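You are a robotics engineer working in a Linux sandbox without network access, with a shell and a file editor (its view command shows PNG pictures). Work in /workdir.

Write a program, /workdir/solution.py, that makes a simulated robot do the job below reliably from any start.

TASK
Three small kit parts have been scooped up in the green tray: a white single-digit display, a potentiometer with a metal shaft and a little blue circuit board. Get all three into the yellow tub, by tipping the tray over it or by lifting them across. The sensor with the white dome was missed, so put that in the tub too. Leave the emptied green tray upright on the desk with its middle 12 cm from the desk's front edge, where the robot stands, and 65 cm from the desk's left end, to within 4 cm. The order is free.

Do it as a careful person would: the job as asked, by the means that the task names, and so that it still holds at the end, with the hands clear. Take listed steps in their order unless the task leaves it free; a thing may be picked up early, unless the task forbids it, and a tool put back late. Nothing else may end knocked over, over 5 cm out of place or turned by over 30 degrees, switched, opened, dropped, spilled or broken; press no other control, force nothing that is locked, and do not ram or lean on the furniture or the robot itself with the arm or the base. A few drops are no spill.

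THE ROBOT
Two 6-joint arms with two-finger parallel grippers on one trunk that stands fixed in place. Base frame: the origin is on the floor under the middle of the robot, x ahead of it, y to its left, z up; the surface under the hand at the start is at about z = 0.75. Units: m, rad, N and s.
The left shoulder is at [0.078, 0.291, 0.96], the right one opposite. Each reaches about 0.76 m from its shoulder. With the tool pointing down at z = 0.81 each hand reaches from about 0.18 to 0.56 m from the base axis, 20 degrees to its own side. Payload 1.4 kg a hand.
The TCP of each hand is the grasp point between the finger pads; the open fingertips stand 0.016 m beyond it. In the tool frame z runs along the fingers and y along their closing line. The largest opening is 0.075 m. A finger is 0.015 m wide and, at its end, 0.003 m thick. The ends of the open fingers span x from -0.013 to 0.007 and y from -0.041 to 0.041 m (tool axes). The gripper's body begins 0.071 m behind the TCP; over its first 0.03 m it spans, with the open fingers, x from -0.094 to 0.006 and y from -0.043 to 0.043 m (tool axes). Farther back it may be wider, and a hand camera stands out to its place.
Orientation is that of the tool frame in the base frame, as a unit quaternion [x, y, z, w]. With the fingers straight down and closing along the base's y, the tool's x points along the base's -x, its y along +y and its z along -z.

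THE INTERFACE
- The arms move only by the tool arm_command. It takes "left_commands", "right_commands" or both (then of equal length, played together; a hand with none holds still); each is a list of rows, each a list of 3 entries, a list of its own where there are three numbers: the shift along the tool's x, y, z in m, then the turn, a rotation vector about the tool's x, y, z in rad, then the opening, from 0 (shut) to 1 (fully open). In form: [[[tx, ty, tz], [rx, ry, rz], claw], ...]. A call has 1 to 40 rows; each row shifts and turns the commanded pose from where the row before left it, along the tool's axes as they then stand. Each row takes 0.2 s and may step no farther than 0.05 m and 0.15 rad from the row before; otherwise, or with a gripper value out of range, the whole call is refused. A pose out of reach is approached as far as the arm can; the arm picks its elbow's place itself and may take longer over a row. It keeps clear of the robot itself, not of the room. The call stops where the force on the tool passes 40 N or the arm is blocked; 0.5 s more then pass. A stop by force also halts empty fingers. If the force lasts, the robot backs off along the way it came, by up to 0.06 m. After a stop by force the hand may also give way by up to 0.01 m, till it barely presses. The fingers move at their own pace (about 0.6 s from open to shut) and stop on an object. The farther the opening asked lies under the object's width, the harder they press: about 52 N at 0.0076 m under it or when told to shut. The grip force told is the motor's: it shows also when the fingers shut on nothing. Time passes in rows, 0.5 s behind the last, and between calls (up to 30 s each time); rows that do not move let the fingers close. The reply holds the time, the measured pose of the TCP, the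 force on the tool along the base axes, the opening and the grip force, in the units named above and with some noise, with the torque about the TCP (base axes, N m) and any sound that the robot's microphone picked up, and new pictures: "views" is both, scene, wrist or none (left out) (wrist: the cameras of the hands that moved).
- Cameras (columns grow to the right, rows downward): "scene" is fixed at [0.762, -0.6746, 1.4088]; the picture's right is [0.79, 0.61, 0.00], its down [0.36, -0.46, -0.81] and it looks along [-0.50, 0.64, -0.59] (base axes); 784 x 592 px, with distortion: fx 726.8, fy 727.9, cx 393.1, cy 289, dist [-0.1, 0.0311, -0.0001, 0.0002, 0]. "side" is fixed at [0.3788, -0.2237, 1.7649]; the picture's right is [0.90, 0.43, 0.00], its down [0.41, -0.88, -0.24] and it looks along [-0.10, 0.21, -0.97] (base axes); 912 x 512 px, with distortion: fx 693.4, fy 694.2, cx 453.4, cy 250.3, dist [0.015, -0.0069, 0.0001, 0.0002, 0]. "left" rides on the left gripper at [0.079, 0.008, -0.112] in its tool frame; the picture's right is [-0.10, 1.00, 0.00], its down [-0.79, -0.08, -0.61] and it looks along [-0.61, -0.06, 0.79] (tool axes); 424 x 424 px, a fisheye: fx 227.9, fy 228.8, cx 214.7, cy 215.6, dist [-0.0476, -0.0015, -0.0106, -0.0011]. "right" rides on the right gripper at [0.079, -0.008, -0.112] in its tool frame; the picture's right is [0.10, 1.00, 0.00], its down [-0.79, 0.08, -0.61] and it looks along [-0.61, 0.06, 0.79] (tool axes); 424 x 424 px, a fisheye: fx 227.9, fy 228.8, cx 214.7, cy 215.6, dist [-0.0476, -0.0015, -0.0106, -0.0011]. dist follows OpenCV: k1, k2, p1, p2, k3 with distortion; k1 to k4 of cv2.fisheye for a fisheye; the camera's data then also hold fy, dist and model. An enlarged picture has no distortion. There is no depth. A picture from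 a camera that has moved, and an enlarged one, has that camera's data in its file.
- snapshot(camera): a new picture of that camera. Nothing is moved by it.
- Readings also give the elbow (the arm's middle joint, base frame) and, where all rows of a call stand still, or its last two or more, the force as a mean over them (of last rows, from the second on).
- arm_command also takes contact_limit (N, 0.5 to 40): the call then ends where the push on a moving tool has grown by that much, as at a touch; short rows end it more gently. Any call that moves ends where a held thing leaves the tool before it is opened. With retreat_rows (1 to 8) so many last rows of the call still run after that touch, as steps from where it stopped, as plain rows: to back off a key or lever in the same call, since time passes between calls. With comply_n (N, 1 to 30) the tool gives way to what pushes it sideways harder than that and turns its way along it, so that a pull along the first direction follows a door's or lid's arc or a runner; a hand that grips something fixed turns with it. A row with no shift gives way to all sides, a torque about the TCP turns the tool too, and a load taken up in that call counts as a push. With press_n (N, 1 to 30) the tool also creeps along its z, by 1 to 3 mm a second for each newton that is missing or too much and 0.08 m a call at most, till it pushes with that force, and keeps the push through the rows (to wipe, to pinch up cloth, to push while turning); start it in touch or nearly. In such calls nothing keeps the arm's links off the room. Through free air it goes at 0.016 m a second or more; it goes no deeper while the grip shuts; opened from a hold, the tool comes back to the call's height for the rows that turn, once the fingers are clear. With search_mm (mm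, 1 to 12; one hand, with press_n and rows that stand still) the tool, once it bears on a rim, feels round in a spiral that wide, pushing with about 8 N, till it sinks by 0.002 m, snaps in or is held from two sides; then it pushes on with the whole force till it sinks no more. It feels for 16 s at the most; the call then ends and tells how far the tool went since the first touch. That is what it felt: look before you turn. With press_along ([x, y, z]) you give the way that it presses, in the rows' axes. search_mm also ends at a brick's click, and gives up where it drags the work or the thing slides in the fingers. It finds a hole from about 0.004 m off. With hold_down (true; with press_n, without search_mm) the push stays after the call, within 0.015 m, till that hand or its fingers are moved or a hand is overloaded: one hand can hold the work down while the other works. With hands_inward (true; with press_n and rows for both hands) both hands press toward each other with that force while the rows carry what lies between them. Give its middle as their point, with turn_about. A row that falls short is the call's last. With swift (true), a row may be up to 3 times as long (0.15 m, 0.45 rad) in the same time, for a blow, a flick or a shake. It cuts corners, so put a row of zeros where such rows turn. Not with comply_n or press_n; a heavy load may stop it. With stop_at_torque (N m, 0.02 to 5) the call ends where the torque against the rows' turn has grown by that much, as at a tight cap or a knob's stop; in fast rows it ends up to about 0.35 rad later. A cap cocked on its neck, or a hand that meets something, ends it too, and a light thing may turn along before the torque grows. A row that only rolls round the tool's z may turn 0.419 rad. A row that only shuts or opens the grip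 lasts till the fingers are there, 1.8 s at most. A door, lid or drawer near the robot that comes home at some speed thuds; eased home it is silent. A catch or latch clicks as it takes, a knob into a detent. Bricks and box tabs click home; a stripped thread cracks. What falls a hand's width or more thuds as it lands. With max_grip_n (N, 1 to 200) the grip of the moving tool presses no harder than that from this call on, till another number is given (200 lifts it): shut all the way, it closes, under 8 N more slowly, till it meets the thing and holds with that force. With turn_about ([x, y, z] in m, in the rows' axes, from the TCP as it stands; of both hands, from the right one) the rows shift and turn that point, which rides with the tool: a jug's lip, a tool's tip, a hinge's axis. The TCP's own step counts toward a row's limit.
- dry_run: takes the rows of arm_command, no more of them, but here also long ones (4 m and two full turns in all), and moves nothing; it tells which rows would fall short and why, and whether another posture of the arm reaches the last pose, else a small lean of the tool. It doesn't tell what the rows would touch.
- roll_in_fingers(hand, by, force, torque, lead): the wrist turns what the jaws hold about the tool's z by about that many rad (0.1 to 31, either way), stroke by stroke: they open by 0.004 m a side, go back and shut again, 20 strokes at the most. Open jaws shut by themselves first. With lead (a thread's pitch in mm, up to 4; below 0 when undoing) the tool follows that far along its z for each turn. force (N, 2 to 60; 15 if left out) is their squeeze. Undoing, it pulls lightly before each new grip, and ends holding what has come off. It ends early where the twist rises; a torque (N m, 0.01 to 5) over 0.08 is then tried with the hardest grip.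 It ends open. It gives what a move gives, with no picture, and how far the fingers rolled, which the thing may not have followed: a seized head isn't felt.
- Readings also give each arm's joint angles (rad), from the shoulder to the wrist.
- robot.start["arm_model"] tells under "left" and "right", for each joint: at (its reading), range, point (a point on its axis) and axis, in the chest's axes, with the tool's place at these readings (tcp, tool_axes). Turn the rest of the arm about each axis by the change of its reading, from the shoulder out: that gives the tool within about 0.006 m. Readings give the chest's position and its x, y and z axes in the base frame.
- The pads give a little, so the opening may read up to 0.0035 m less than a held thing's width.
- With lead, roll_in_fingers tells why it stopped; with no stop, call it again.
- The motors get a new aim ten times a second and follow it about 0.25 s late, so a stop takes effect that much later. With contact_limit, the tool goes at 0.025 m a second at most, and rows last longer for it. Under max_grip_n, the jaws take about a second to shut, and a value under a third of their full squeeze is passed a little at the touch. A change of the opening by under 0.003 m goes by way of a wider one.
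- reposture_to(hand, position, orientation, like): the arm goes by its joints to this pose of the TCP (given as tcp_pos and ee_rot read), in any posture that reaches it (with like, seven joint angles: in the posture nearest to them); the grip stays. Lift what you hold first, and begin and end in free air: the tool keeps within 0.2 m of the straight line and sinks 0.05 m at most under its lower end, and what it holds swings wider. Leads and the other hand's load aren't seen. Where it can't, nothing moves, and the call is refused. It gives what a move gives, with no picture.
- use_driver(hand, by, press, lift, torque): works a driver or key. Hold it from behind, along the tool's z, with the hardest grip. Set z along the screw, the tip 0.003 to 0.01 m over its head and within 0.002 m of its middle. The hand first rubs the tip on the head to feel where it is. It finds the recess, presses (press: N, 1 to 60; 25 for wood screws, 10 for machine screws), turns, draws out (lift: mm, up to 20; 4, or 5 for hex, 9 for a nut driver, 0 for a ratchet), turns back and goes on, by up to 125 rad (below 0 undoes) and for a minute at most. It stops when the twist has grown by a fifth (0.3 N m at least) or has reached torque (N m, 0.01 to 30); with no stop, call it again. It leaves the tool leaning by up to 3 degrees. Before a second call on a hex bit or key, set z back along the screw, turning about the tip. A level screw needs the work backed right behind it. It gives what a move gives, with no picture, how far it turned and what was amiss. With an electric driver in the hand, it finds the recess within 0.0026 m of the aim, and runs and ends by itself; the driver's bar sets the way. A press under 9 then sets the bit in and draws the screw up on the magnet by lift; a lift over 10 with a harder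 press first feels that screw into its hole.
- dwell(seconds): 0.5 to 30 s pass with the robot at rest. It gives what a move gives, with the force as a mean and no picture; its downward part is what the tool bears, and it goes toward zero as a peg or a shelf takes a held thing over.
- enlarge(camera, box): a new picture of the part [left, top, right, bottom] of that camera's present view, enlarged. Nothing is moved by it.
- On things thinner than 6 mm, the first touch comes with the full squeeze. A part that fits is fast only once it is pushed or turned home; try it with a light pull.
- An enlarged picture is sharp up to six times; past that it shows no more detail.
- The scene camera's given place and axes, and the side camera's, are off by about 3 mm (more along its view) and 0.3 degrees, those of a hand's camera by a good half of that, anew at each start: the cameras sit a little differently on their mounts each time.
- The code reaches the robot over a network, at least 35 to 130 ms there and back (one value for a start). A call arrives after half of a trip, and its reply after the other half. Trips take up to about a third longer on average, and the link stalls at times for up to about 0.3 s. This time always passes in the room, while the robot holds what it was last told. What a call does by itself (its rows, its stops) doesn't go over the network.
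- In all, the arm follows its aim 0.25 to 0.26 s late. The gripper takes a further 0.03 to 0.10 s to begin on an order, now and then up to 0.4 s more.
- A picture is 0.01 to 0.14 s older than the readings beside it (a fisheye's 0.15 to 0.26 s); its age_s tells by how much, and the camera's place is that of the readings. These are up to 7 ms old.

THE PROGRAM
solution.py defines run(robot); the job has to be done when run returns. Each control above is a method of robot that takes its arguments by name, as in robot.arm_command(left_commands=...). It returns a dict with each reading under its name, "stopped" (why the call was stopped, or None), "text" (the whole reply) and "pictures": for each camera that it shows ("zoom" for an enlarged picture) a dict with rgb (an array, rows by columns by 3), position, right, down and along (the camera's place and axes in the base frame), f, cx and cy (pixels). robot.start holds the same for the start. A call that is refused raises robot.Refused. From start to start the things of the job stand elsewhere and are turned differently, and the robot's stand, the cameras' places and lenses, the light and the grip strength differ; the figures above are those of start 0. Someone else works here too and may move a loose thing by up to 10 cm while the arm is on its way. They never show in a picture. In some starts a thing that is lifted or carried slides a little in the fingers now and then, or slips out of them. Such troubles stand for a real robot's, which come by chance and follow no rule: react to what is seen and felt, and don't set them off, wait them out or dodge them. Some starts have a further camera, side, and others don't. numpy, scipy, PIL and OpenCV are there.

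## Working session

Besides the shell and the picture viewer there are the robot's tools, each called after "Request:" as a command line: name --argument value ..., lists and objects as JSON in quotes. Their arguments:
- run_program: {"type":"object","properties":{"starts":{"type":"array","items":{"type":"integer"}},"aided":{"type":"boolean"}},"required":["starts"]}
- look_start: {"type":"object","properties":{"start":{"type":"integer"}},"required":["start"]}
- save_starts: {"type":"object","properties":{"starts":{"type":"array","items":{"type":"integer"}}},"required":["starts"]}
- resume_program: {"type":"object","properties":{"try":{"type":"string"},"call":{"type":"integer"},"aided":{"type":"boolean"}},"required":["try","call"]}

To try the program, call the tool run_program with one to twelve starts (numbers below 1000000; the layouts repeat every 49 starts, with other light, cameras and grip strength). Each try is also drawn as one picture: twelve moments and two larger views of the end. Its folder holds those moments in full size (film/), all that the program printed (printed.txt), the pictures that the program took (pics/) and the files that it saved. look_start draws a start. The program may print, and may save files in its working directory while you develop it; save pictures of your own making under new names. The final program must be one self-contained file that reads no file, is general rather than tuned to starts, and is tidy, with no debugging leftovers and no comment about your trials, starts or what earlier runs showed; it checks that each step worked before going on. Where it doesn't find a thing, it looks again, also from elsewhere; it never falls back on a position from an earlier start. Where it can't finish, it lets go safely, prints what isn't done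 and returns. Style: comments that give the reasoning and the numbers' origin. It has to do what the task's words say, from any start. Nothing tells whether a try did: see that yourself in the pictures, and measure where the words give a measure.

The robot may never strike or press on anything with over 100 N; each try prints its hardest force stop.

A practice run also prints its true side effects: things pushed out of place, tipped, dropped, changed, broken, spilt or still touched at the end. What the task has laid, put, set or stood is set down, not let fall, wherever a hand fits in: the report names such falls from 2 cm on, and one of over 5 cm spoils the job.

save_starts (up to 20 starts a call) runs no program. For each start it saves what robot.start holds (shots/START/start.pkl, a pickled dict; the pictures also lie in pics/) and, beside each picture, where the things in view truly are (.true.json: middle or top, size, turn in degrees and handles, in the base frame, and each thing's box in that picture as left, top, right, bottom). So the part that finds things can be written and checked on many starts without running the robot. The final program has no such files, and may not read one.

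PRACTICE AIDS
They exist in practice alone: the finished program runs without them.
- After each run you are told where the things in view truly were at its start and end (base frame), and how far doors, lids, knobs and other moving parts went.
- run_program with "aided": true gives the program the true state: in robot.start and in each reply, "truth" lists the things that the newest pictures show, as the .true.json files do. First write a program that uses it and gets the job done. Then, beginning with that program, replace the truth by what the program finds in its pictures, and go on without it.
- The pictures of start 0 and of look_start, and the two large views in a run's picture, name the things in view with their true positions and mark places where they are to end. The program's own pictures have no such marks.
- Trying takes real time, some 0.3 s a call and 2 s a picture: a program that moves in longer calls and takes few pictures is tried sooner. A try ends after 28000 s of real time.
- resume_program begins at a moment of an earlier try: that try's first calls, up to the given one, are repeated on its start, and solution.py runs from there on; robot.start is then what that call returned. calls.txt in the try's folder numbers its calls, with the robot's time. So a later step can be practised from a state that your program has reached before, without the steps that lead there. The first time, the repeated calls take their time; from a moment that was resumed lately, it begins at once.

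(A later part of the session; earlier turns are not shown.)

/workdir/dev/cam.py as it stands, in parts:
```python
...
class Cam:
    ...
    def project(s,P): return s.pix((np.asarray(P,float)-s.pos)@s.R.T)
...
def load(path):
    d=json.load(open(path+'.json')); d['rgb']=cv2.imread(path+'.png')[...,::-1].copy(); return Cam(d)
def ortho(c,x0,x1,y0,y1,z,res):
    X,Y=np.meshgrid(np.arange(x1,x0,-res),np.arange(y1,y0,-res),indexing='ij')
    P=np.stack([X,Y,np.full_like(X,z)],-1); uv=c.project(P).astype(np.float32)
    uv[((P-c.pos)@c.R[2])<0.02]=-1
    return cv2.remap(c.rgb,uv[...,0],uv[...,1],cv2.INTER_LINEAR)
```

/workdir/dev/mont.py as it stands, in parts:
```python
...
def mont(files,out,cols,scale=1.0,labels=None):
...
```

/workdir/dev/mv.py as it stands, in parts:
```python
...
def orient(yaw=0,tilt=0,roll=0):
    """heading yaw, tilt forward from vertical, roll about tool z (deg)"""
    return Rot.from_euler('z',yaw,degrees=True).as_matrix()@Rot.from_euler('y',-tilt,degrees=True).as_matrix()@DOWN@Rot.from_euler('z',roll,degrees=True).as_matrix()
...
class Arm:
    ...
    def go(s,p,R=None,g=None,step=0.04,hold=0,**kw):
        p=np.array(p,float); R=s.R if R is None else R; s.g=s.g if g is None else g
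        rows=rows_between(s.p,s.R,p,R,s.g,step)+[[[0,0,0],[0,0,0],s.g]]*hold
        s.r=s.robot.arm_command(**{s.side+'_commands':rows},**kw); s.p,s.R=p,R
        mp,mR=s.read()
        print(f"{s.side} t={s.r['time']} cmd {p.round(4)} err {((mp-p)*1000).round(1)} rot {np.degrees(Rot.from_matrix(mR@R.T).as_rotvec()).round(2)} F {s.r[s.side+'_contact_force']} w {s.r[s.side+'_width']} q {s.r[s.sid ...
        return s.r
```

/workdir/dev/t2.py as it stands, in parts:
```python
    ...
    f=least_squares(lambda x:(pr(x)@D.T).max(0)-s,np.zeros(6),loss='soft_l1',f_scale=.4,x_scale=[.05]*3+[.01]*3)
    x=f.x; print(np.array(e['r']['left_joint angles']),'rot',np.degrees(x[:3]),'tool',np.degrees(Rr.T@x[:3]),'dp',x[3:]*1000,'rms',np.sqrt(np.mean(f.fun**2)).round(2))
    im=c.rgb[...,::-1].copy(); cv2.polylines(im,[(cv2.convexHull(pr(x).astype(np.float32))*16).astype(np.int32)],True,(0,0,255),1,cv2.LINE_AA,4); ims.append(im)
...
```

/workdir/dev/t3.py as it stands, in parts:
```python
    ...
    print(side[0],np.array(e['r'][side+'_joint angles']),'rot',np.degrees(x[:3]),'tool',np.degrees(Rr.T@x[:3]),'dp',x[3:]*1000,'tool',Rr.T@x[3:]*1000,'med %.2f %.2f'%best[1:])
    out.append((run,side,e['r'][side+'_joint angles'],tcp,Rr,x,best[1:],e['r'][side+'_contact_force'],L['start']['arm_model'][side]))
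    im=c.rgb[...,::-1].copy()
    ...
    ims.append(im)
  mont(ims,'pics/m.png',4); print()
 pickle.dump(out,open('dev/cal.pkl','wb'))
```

```bash
cd /workdir; cat > dev/kin.py <<'E'
import numpy as np
from scipy.spatial.transform import Rotation as Rot
class Kin:
    def __init__(s,m,chest=(0,0,.96)):
        s.at=np.array(m['at']); s.lo,s.hi=np.array(m['range']).T; s.pt=np.array(m['point'])+chest; s.ax=np.array(m['axis'])
        s.p0=np.array(m['tcp'])+chest; s.R0=np.array(m['tool_axes']).T; s.base=s.pt[0]
        z=s.R0[:,2]; W=s.pt[6]+z*((s.pt[5]-s.pt[6])@z)
        s.woff=s.R0.T@(s.p0-W); s.l1=np.linalg.norm(s.pt[3]-s.pt[1]); s.l2=np.linalg.norm(s.pt[4]-s.pt[3]); s.l3=np.linalg.norm(W-s.pt[4])
        s.r0=np.hypot(*(s.pt[1]-s.base)[:2]); s.g0=s.geom(s.p0,s.R0)[0]
        az=s.g0[0]; er=np.array([np.cos(az),np.sin(az),0]); n=np.cross([0,0,1],er); l=(W-s.pt[4])/s.l3
        s.sg=np.sign([s.ax[0][2],s.ax[1]@n,0,s.ax[3]@n,s.ax[4]@n,s.ax[5]@np.cross(l,n),s.ax[6]@z])
    def geom(s,p,R):
        W=p-R@s.woff; az=np.arctan2(W[1]-s.base[1],W[0]-s.base[0]); er=np.array([np.cos(az),np.sin(az),0]); n=np.array([-er[1],er[0],0])
        z=R[:,2]; side=np.arcsin(np.clip(z@n,-1,1)); t4=np.arctan2(z@er,z[2])%(2*np.pi); l=er*np.sin(t4)+np.array([0,0,np.cos(t4)])
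        J=W-s.l3*l; dr=(J-s.base)@er-s.r0; dz=J[2]-s.pt[1][2]; d=np.hypot(dr,dz)
        bend=np.arccos(np.clip((d*d-s.l1**2-s.l2**2)/(2*s.l1*s.l2),-1,1)); t2=np.arctan2(dr,dz)-np.arctan2(s.l2*np.sin(bend),s.l1+s.l2*np.cos(bend))
        a=np.cross(n,l); roll=np.arctan2(np.cross(a,R[:,0])@z,a@R[:,0])
        return np.array([az,t2,0,bend,t4-t2-bend,side,roll]),s.l1+s.l2-d
    def ik(s,p,R):
        g,slack=s.geom(np.asarray(p,float),R); q=s.at+s.sg*((g-s.g0+np.pi)%(2*np.pi)-np.pi)
        m=np.minimum(q-s.lo,s.hi-q); m[2]=9
        return q,slack,m.min()
    def fk(s,q):
        p,R=s.p0,s.R0
        for i in (6,5,4,3,1,0):
            r=Rot.from_rotvec(s.ax[i]*(q[i]-s.at[i])).as_matrix(); p=s.pt[i]+r@(p-s.pt[i]); R=r@R
        return p,R
E
cat > dev/t5.py <<'E'
import sys,pickle; sys.path.insert(0,'dev')
from kin import *; from mv import *; from cam import *
np.set_printoptions(suppress=True,linewidth=200,precision=3)
st=pickle.load(open('shots/0/start.pkl','rb'))
for side in ['left','right']:
    k=Kin(st['arm_model'][side]); print(k.woff,k.l1,k.l2,k.l3,k.r0,k.sg)
    for i in range(3):
        q=k.at+np.random.uniform(-.5,.5,7); q[2]=0; p,R=k.fk(q); print(k.ik(p,R)[0]-q)
k=Kin(st['arm_model']['right'])
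for r in [.5,.55,.58,.6,.63,.66,.69,.705,.72,.73]:
    o=[]
    for roll in [0,30,45,60,90]:
        for t in range(0,90):
            q,sl,m=k.ik([.06+r,-.3,.762],orient(0,t,roll))
            if sl>0.002 and m>0: break
        R=orient(0,t,roll); o.append((t,int(1000*(R@[.079,-.008,-.112])[2]),int(np.degrees(np.arcsin(R[2,1])))))
    print(r,o)
c=load('runs/004_start0/pics/004_zoom'); im=ortho(c,.53,.70,-.21,0,0.764,.0002)[...,::-1].copy()
for x in np.arange(.54,.70,.02): cv2.line(im,(0,int((.70-x)/.0002)),(12,int((.70-x)/.0002)),(0,255,255)); cv2.putText(im,'%.2f'%x,(14,int((.70-x)/.0002)),0,.4,(0,255,255))
for y in np.arange(-.2,0,.02): cv2.line(im,(int(-y/.0002),0),(int(-y/.0002),12),(0,255,255)); cv2.putText(im,'%.2f'%y,(int(-y/.0002),24),0,.4,(0,255,255))
cv2.imwrite('pics/m.png',im)
E
python3 dev/t5.py
```

```text
[0.044 0.    0.166] 0.26396753588272936 0.25225253219739935 0.07403491415181507 0.019990497742677627 [-1.  1.  0.  1.  1.  1. -1.]
[ 0. -0.  0.  0.  0.  0. -0.]
[-0.  0.  0. -0.  0. -0.  0.]
[ 0.  0.  0. -0.  0. -0.  0.]
[0.044 0.    0.166] 0.2639671570479935 0.2522199238759698 0.0740244676754084 0.020041207548448788 [ 1.  1.  0.  1.  1. -1.  1.]
[-0.  0.  0. -0. -0. -0. -0.]
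[ 0. -0.  0. -0.  0. -0. -0.]
[-0. -0.  0.  0. -0. -0.  0.]
0.5 [(3, 107, 0), (2, 109, 0), (0, 112, 0), (0, 112, 0), (0, 112, 0)]
0.55 [(15, 87, 0), (14, 91, 6), (12, 96, 8), (10, 102, 8), (5, 110, 5)]
0.58 [(22, 74, 0), (21, 78, 10), (19, 85, 13), (17, 93, 14), (12, 107, 12)]
0.6 [(27, 63, 0), (26, 68, 12), (24, 77, 16), (22, 86, 18), (17, 104, 17)]
0.63 [(34, 48, 0), (33, 54, 15), (32, 62, 22), (30, 73, 25), (25, 98, 25)]
0.66 [(42, 30, 0), (41, 37, 19), (39, 48, 26), (38, 59, 32), (33, 89, 33)]
0.69 [(51, 9, 0), (49, 18, 22), (48, 29, 31), (46, 44, 38), (42, 77, 42)]
0.705 [(55, 0, 0), (54, 7, 23), (53, 18, 34), (51, 34, 42), (47, 70, 47)]
0.72 [(61, -14, 0), (60, -6, 25), (59, 4, 37), (57, 22, 46), (53, 61, 53)]
0.73 [(65, -24, 0), (65, -18, 26), (64, -6, 39), (62, 11, 49), (58, 52, 58)]
```

View /workdir/pics/m.png

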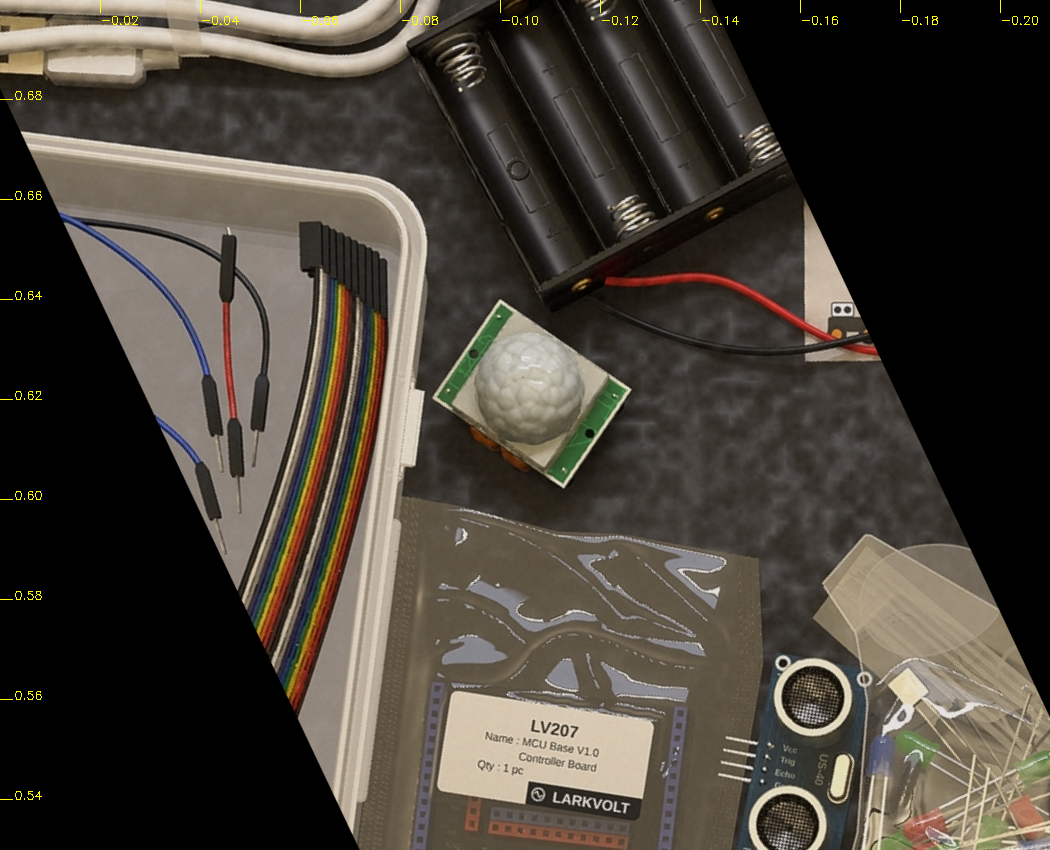

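```bash
cd /workdir; cat > solution.py <<'E'
import sys; sys.path.insert(0,'/workdir/dev')
from cam import *
from mv import *
from kin import *
def zoom(robot,name,c,P,h):
    u,v=c.project(P)
    H,W=c.rgb.shape[:2]
    return robot.enlarge(camera=name,box=[int(max(0,u-h)),int(max(0,v-h)),int(min(W,u+h)),int(min(H,v+h))])
def run(robot):
    a=Arm(robot,'left'); log=[]; k=Kin(robot.start['arm_model']['left'])
    side=Cam(robot.start['pictures']['side']); sc=Cam(robot.start['pictures']['scene'])
    for p,R,g in [([.50,-.02,1.02],orient(-36,75,0),.4),([.50,-.02,1.02],orient(-36,75,0),1),([.50,-.02,1.02],orient(-36,75,0),0),([.50,-.02,1.02],orient(-36,75,90),0),([.50,-.02,1.02],orient(-36,75,-90),0.4),([.42,.02,.95],orient(-36,0,0),.4),([.42,.02,.95],orient(-50,-30,0),.4)]:
        q,sl,m=k.ik(p,R); print(sl,m)
        if sl<0 or m<0: continue
        r=a.go(p,R,g,hold=3,views='wrist')
        P=np.array(p)+R@[-.01,0,-.06]
        log.append(dict(r=r,side=zoom(robot,'side',side,P,105),scene=zoom(robot,'scene',sc,P,105)))
    pickle.dump(dict(log=log,start=robot.start),open('log.pkl','wb'))
E
```

```text
(no output)
```

Request:
run_program --starts '[0]'

```text
start 0: the program ran to its end; ended at 18 s after 15 calls; force stops 0; side effects: none; picture: runs/006_start0/film.png
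truly, at the start (base frame, m): motion sensor middle [0.619, -0.107, 0.764], turned -34.0 degrees; spent cell tub top [0.281, -0.13, 0.752], turned 21.0 degrees; motor driver board middle [0.437, 0.1, 0.76], turned -90.0 degrees; single-digit display middle [0.375, 0.097, 0.759], turned -90.0 degrees; potentiometer middle [0.406, 0.105, 0.762], turned -90.0 degrees; parts tray middle [0.392, 0.11, 0.763], turned 0.0 degrees; desk middle [0.65, -0.2, 0.375], turned -90.0 degrees; remote right key middle [0.515, -0.37, 0.759], slid to -0.0 (shut 0.0, open 0.0); remote three key middle [0.511, -0.352, 0.759], slid to -0.0 (shut 0.0, open 0.0); remote six key middle [0.509, -0.342, 0.759], slid to -0.0 (shut 0.0, open 0.0); remote nine key middle [0.506, -0.332, 0.759], slid to -0.0 (shut 0.0, open 0.0); remote hash key middle [0.504, -0.322, 0.759], slid to -0.0 (shut 0.0, open 0.0); remote up key middle [0.529, -0.378, 0.759], slid to -0.0 (shut 0.0, open 0.0); remote ok key middle [0.526, -0.368, 0.759], slid to -0.0 (shut 0.0, open 0.0); remote down key middle [0.524, -0.359, 0.759], slid to -0.0 (shut 0.0, open 0.0); remote two key middle [0.521, -0.349, 0.759], slid to -0.0 (shut 0.0, open 0.0)
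truly, at the end (base frame, m): motion sensor middle [0.619, -0.107, 0.764], turned -34.0 degrees; spent cell tub top [0.281, -0.13, 0.752], turned 21.0 degrees; motor driver board middle [0.437, 0.1, 0.76], turned -90.0 degrees; single-digit display middle [0.375, 0.097, 0.759], turned -90.0 degrees; potentiometer middle [0.406, 0.105, 0.762], turned -90.0 degrees; parts tray middle [0.392, 0.11, 0.763], turned 0.0 degrees; desk middle [0.65, -0.2, 0.375], turned -90.0 degrees; rainbow ribbon cable middle [0.567, -0.017, 0.766], turned 0.0 degrees; jumper wire middle [0.534, -0.029, 0.755], turned 0.0 degrees; clear kit box middle [0.572, 0.001, 0.77], turned -7.0 degrees; jumper wire middle [0.538, -0.026, 0.755], turned 0.0 degrees; sealed controller board pack middle [0.536, -0.109, 0.76], turned 0.0 degrees; zip bag of resistors middle [0.599, 0.021, 0.756], turned 0.0 degrees; jumper wire middle [0.625, -0.005, 0.755], turned 0.0 degrees; jumper wire middle [0.626, -0.046, 0.756], turned 0.0 degrees; ultrasonic sensor middle [0.546, -0.159, 0.759], turned -105.0 degrees
truly, parts that move: remote right key slides from 0 (shut) to 0 (open) mm: -0 at the start, -0 to -0 on the way, -0 at the end; remote three key slides from 0 (shut) to 0 (open) mm: -0 at the start, -0 to -0 on the way, -0 at the end; remote six key slides from 0 (shut) to 0 (open) mm: -0 at the start, -0 to -0 on the way, -0 at the end; remote nine key slides from 0 (shut) to 0 (open) mm: -0 at the start, -0 to -0 on the way, -0 at the end; remote hash key slides from 0 (shut) to 0 (open) mm: -0 at the start, -0 to -0 on the way, -0 at the end; remote up key slides from 0 (shut) to 0 (open) mm: -0 at the start, -0 to -0 on the way, -0 at the end; remote ok key slides from 0 (shut) to 0 (open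) mm: -0 at the start, -0 to -0 on the way, -0 at the end; remote down key slides from 0 (shut) to 0 (open) mm: -0 at the start, -0 to -0 on the way, -0 at the end
0.17105993408534004 1.1361814839370867
left t=3.6 cmd [ 0.5  -0.02  1.02] err [1.  0.7 6.4] rot [-0.56 -0.31  0.43] F [-0.8, -0.2, 2.2] w 0.0294 q [0.628, 0.251, 0.0, 1.911, -0.34, 1.578, 0.005] 
0.17105993408534004 1.1361814839370867
left t=5.3 cmd [ 0.5  -0.02  1.02] err [0.9 0.9 5.6] rot [-0.56 -0.31  0.43] F [-1.0, 1.3, 2.2] w 0.0744 q [0.628, 0.253, 0.0, 1.911, -0.34, 1.576, 0.005] 
0.17105993408534004 1.1361814839370867
left t=7.3 cmd [ 0.5  -0.02  1.02] err [0.4 0.1 5.1] rot [-0.45 -0.18  0.35] F [-2.2, 1.3, -0.2] w 0.0 q [0.63, 0.253, 0.0, 1.911, -0.34, 1.576, 0.005] 
0.19737657402230951 0.5186328545597314
left t=11.4 cmd [ 0.5  -0.02  1.02] err [0.7 1.7 4.9] rot [-0.8   0.11  0.39] F [0.5, -0.1, 1.8] w 0.0 q [0.74, 0.29, 0.0, 2.046, -0.506, 1.682, -1.529] 
0.1973895763041047 0.5182414162468716
left t=18.2 cmd [ 0.5  -0.02  1.02] err [-0.8 -1.2  4.9] rot [-0.04 -0.74  0.03] F [1.0, -1.2, 1.8] w 0.03 q [0.52, 0.291, 0.0, 2.051, -0.52, 1.466, 1.538] 
-0.016321481442352237 -0.24169755834189677
-0.10139561074092629 -0.6014381931244459
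```

```bash
cd /workdir; cat > dev/t6.py <<'E'
import sys,pickle; sys.path.insert(0,'dev')
from kin import *; from mv import *; from cam import *; from mont import mont
L=pickle.load(open('runs/006_start0/log.pkl','rb')); k=Kin(L['start']['arm_model']['left'])
off=np.radians([-0.93,-0.59,0,1.31,-2.04,-0.72,5.2])
ims=[]
for i,plane in [(0,'yz'),(1,'yz'),(3,'xz'),(4,'xz')]:
    e=L['log'][i]; p,R=k.fk(np.array(e['r']['left_joint angles'])+off); p=p+[-.0059,.0008,-.001]
    c=Cam(e['side']['pictures']['zoom']); res=.0003
    a,z=np.meshgrid(np.arange(-.12,.12,res),np.arange(-.18,.03,res))
    T=np.stack([0*a,a,z] if plane=='yz' else [a,0*a,z],-1)
    if plane=='yz': T[...,0]=-.005
    print(R.T@(c.pos-p))
    uv=c.project(T@R.T+p).astype(np.float32); im=cv2.remap(c.rgb,uv[...,0],uv[...,1],1)[...,::-1]
    im=(255*(im/255.)**.55).astype(np.uint8).copy()
    for v in np.arange(-.12,.121,.02):
        x=int((v+.12)/res); cv2.line(im,(x,0),(x,im.shape[0]),(0,255,255) if abs(v)<1e-6 else (160,160,0),1); cv2.putText(im,'%d'%round(v*1000),(x+2,12),0,.45,(0,255,255))
    for v in np.arange(-.18,.03,.02):
        y=int((v+.18)/res); cv2.line(im,(0,y),(im.shape[1],y),(0,255,255) if abs(v)<1e-6 else (160,160,0),1); cv2.putText(im,'%d'%round(v*1000),(2,y-2),0,.45,(0,255,255))
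    ims.append(im)
mont(ims,'pics/m.png',2)
E
python3 dev/t6.py
```

```text
[-0.69655894 -0.30657944 -0.14189744]
[-0.69725829 -0.30661033 -0.14323039]
[-0.31967421  0.69780314 -0.14438922]
[ 0.29810334 -0.69802568 -0.13689068]
```

View /workdir/pics/m.png

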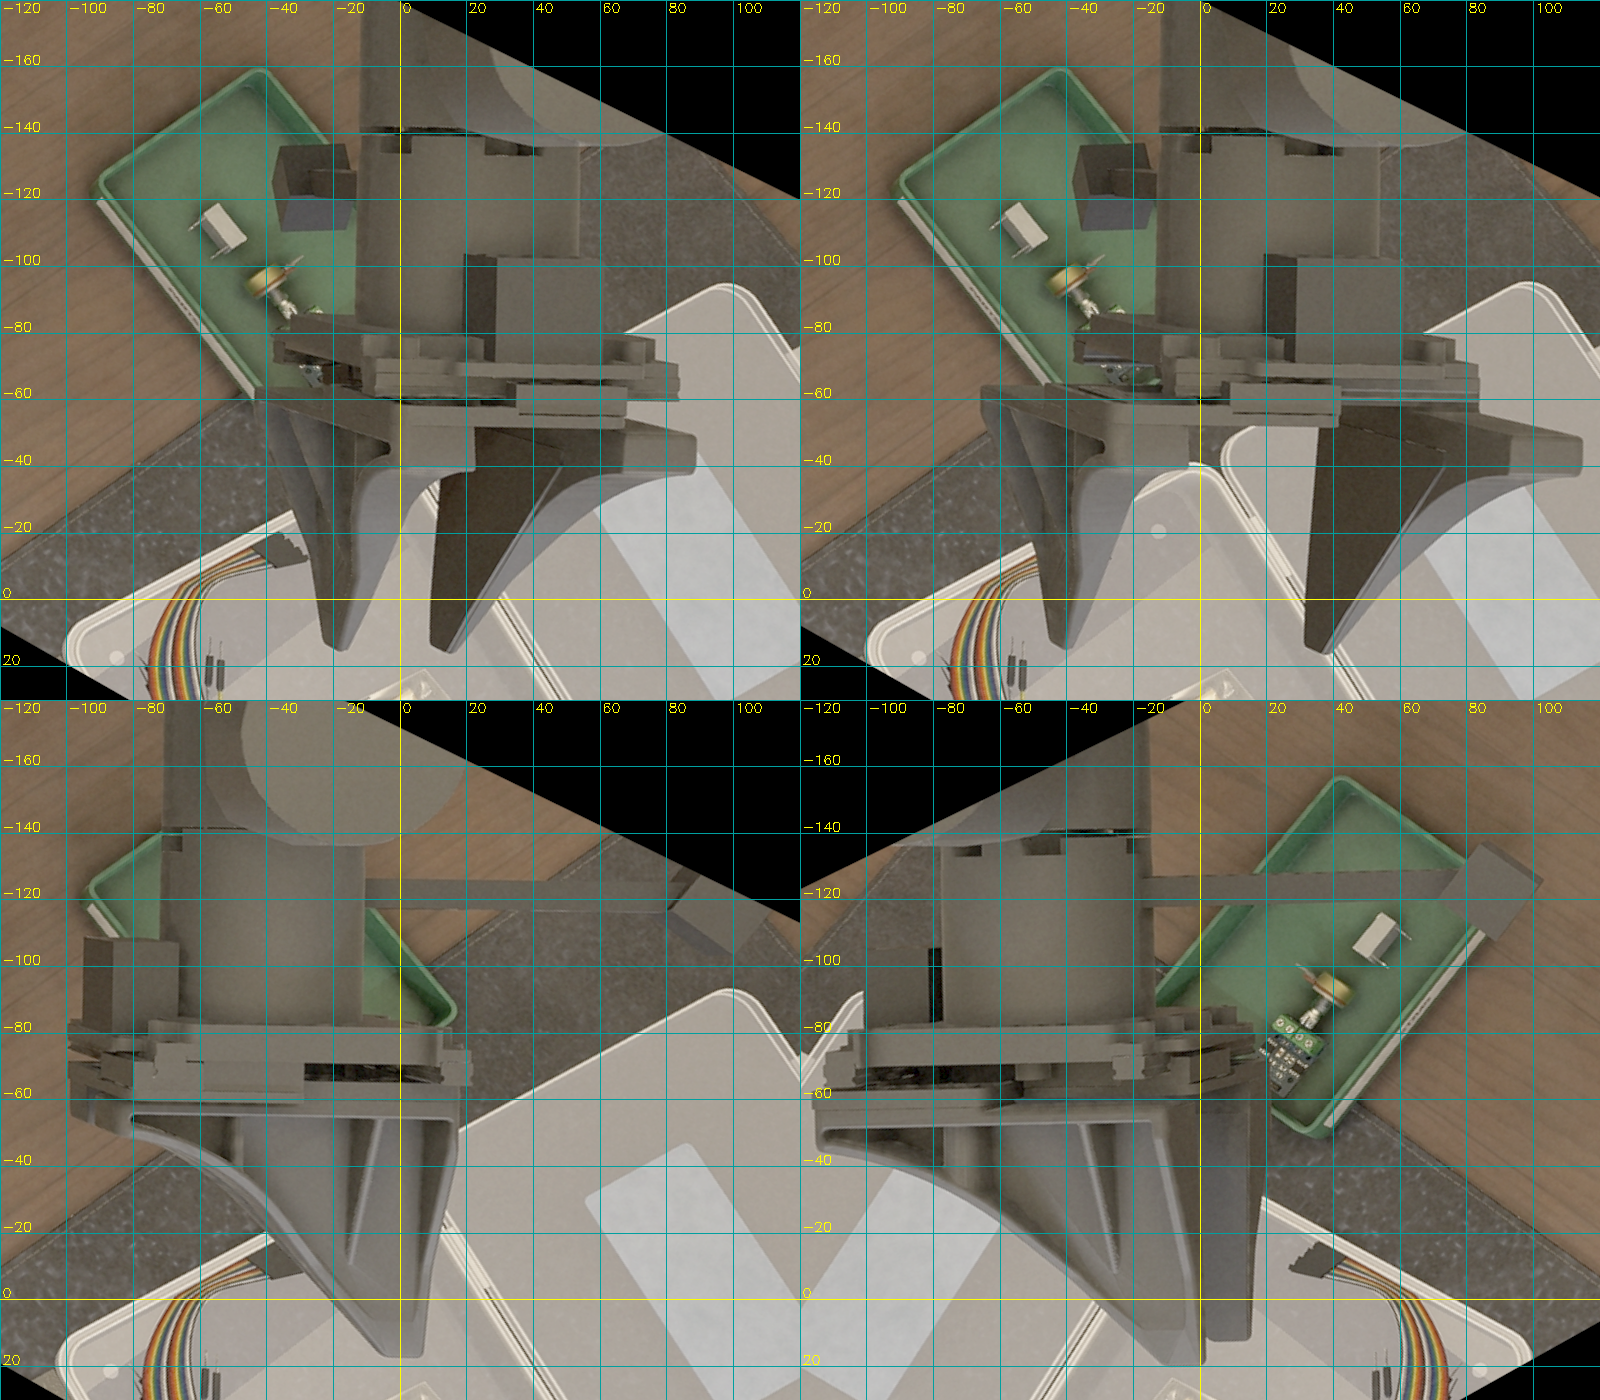

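```bash
cd /workdir; cat > dev/t7.py <<'E'
import sys,pickle,re; sys.path.insert(0,'dev')
from kin import *; from mv import *; from cam import *; from mont import mont
np.set_printoptions(suppress=True,linewidth=200,precision=3)
# joint lag against the command
L=pickle.load(open('runs/005_start0/log.pkl','rb')); k=Kin(L['start']['arm_model']['left'])
tr=np.array([0.392,0.11,0.763]); prev=k.at
poses=[(0,0,0.2,0,0,0),(0,0,0.12,0,0,0),(0,0,0.06,0,0,0),(-0.06,0,0.1,0,0,0),(0.0,0.06,0.1,0,0,0),(0,-0.06,0.1,0,0,0),(0,0,0.1,0,0,0),
       (0,0,0.1,40,0,0),(0,0,0.1,-40,0,0),(0,0,0.1,-80,0,0),(0,0,0.1,0,0,0),(0,0,0.1,-30,25,0),(0,0,0.12,-30,45,0),(0,0,0.1,-30,0,0),(0,0,0.1,0,-15,0),(0,0,0.1,0,0,0)]
for e,(dx,dy,dz,y,t,ro) in zip(L['log'],poses):
    q=k.ik(tr+[dx,dy,dz],orient(y,t,ro))[0]; print((q-prev)[[0,1,3,4,5,6]],((np.array(e['r']['left_joint angles'])-q)*1000).round()[[0,1,3,4,5,6]]); prev=q
# the beam: orthos at trial heights from two cameras
ims=[]
for z in [.87,.893]:
  for s,cam in [(2,'scene'),(2,'side'),(6,'scene')]:
    im=ortho(load(f'shots/{s}/pics/000_{cam}'),-.2,.3,-.5,.5,z,.0016)[...,::-1]; im=(255*(im/255.)**.6).astype(np.uint8).copy()
    for x in (-.1,0,.1,.15): cv2.line(im,(0,int((.3-x)/.0016)),(700,int((.3-x)/.0016)),(0,255,255))
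    for y in (-.4,-.3,0,.3,.4): cv2.line(im,(int((.5-y)/.0016),0),(int((.5-y)/.0016),700),(0,255,255))
    ims.append(im)
mont(ims,'pics/m.png',3)
E
python3 dev/t7.py
```

```text
[ 0.006  0.475 -0.541  0.066 -0.004  0.011] [-2. -9.  8. -3.  0. -2.]
[ 0.     0.017  0.291 -0.308  0.     0.   ] [  0.  -4. -18.  11.   0.   1.]
[ 0.     0.072  0.128 -0.201  0.     0.   ] [  1. -10.  -8.   5.   0.   3.]
[ 0.073 -0.247  0.226  0.021  0.     0.073] [ -3.  16. -14.  -3.   0.  -2.]
[-0.208  0.105 -0.161  0.056  0.    -0.208] [ 6. -9.  4.  1.  2. 14.]
[ 0.254  0.215 -0.357  0.143  0.     0.254] [ -1.  -1. -13.   9.   0.  -2.]
[-0.119 -0.126  0.214 -0.088  0.    -0.119] [  0.  29. -25.   7.   0.   8.]
[-0.052 -0.081  0.132 -0.051  0.     0.646] [  8.  19. -13.  10.   2.  -6.]
[ 0.122  0.1   -0.162  0.062  0.    -1.274] [-2. -5.  0.  2.  0. 13.]
[ 0.064 -0.054  0.089 -0.035  0.    -0.634] [ -5.  20. -10.  10.  -2.   5.]
[-0.134  0.036 -0.059  0.023  0.     1.262] [ 3. 10. -0. -2. -2. -5.]
[ 0.052 -0.353  0.548 -0.631 -0.002 -0.472] [-2. 12. -7.  8.  7.  7.]
[-0.001 -0.239  0.359 -0.469 -0.002  0.   ] [-2. 10. -6.  3.  2.  5.]
[ 0.001  0.613 -0.94   1.113  0.003  0.   ] [ -3. -11.   9.  -6.  -2.  -2.]
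[-0.093  0.238 -0.34   0.341 -0.107  0.417] [ 4. -7.  3. -1.  7. -7.]
[ 0.041 -0.259  0.375 -0.355  0.107  0.054] [-5. 11.  3. -6. -5. -5.]
```

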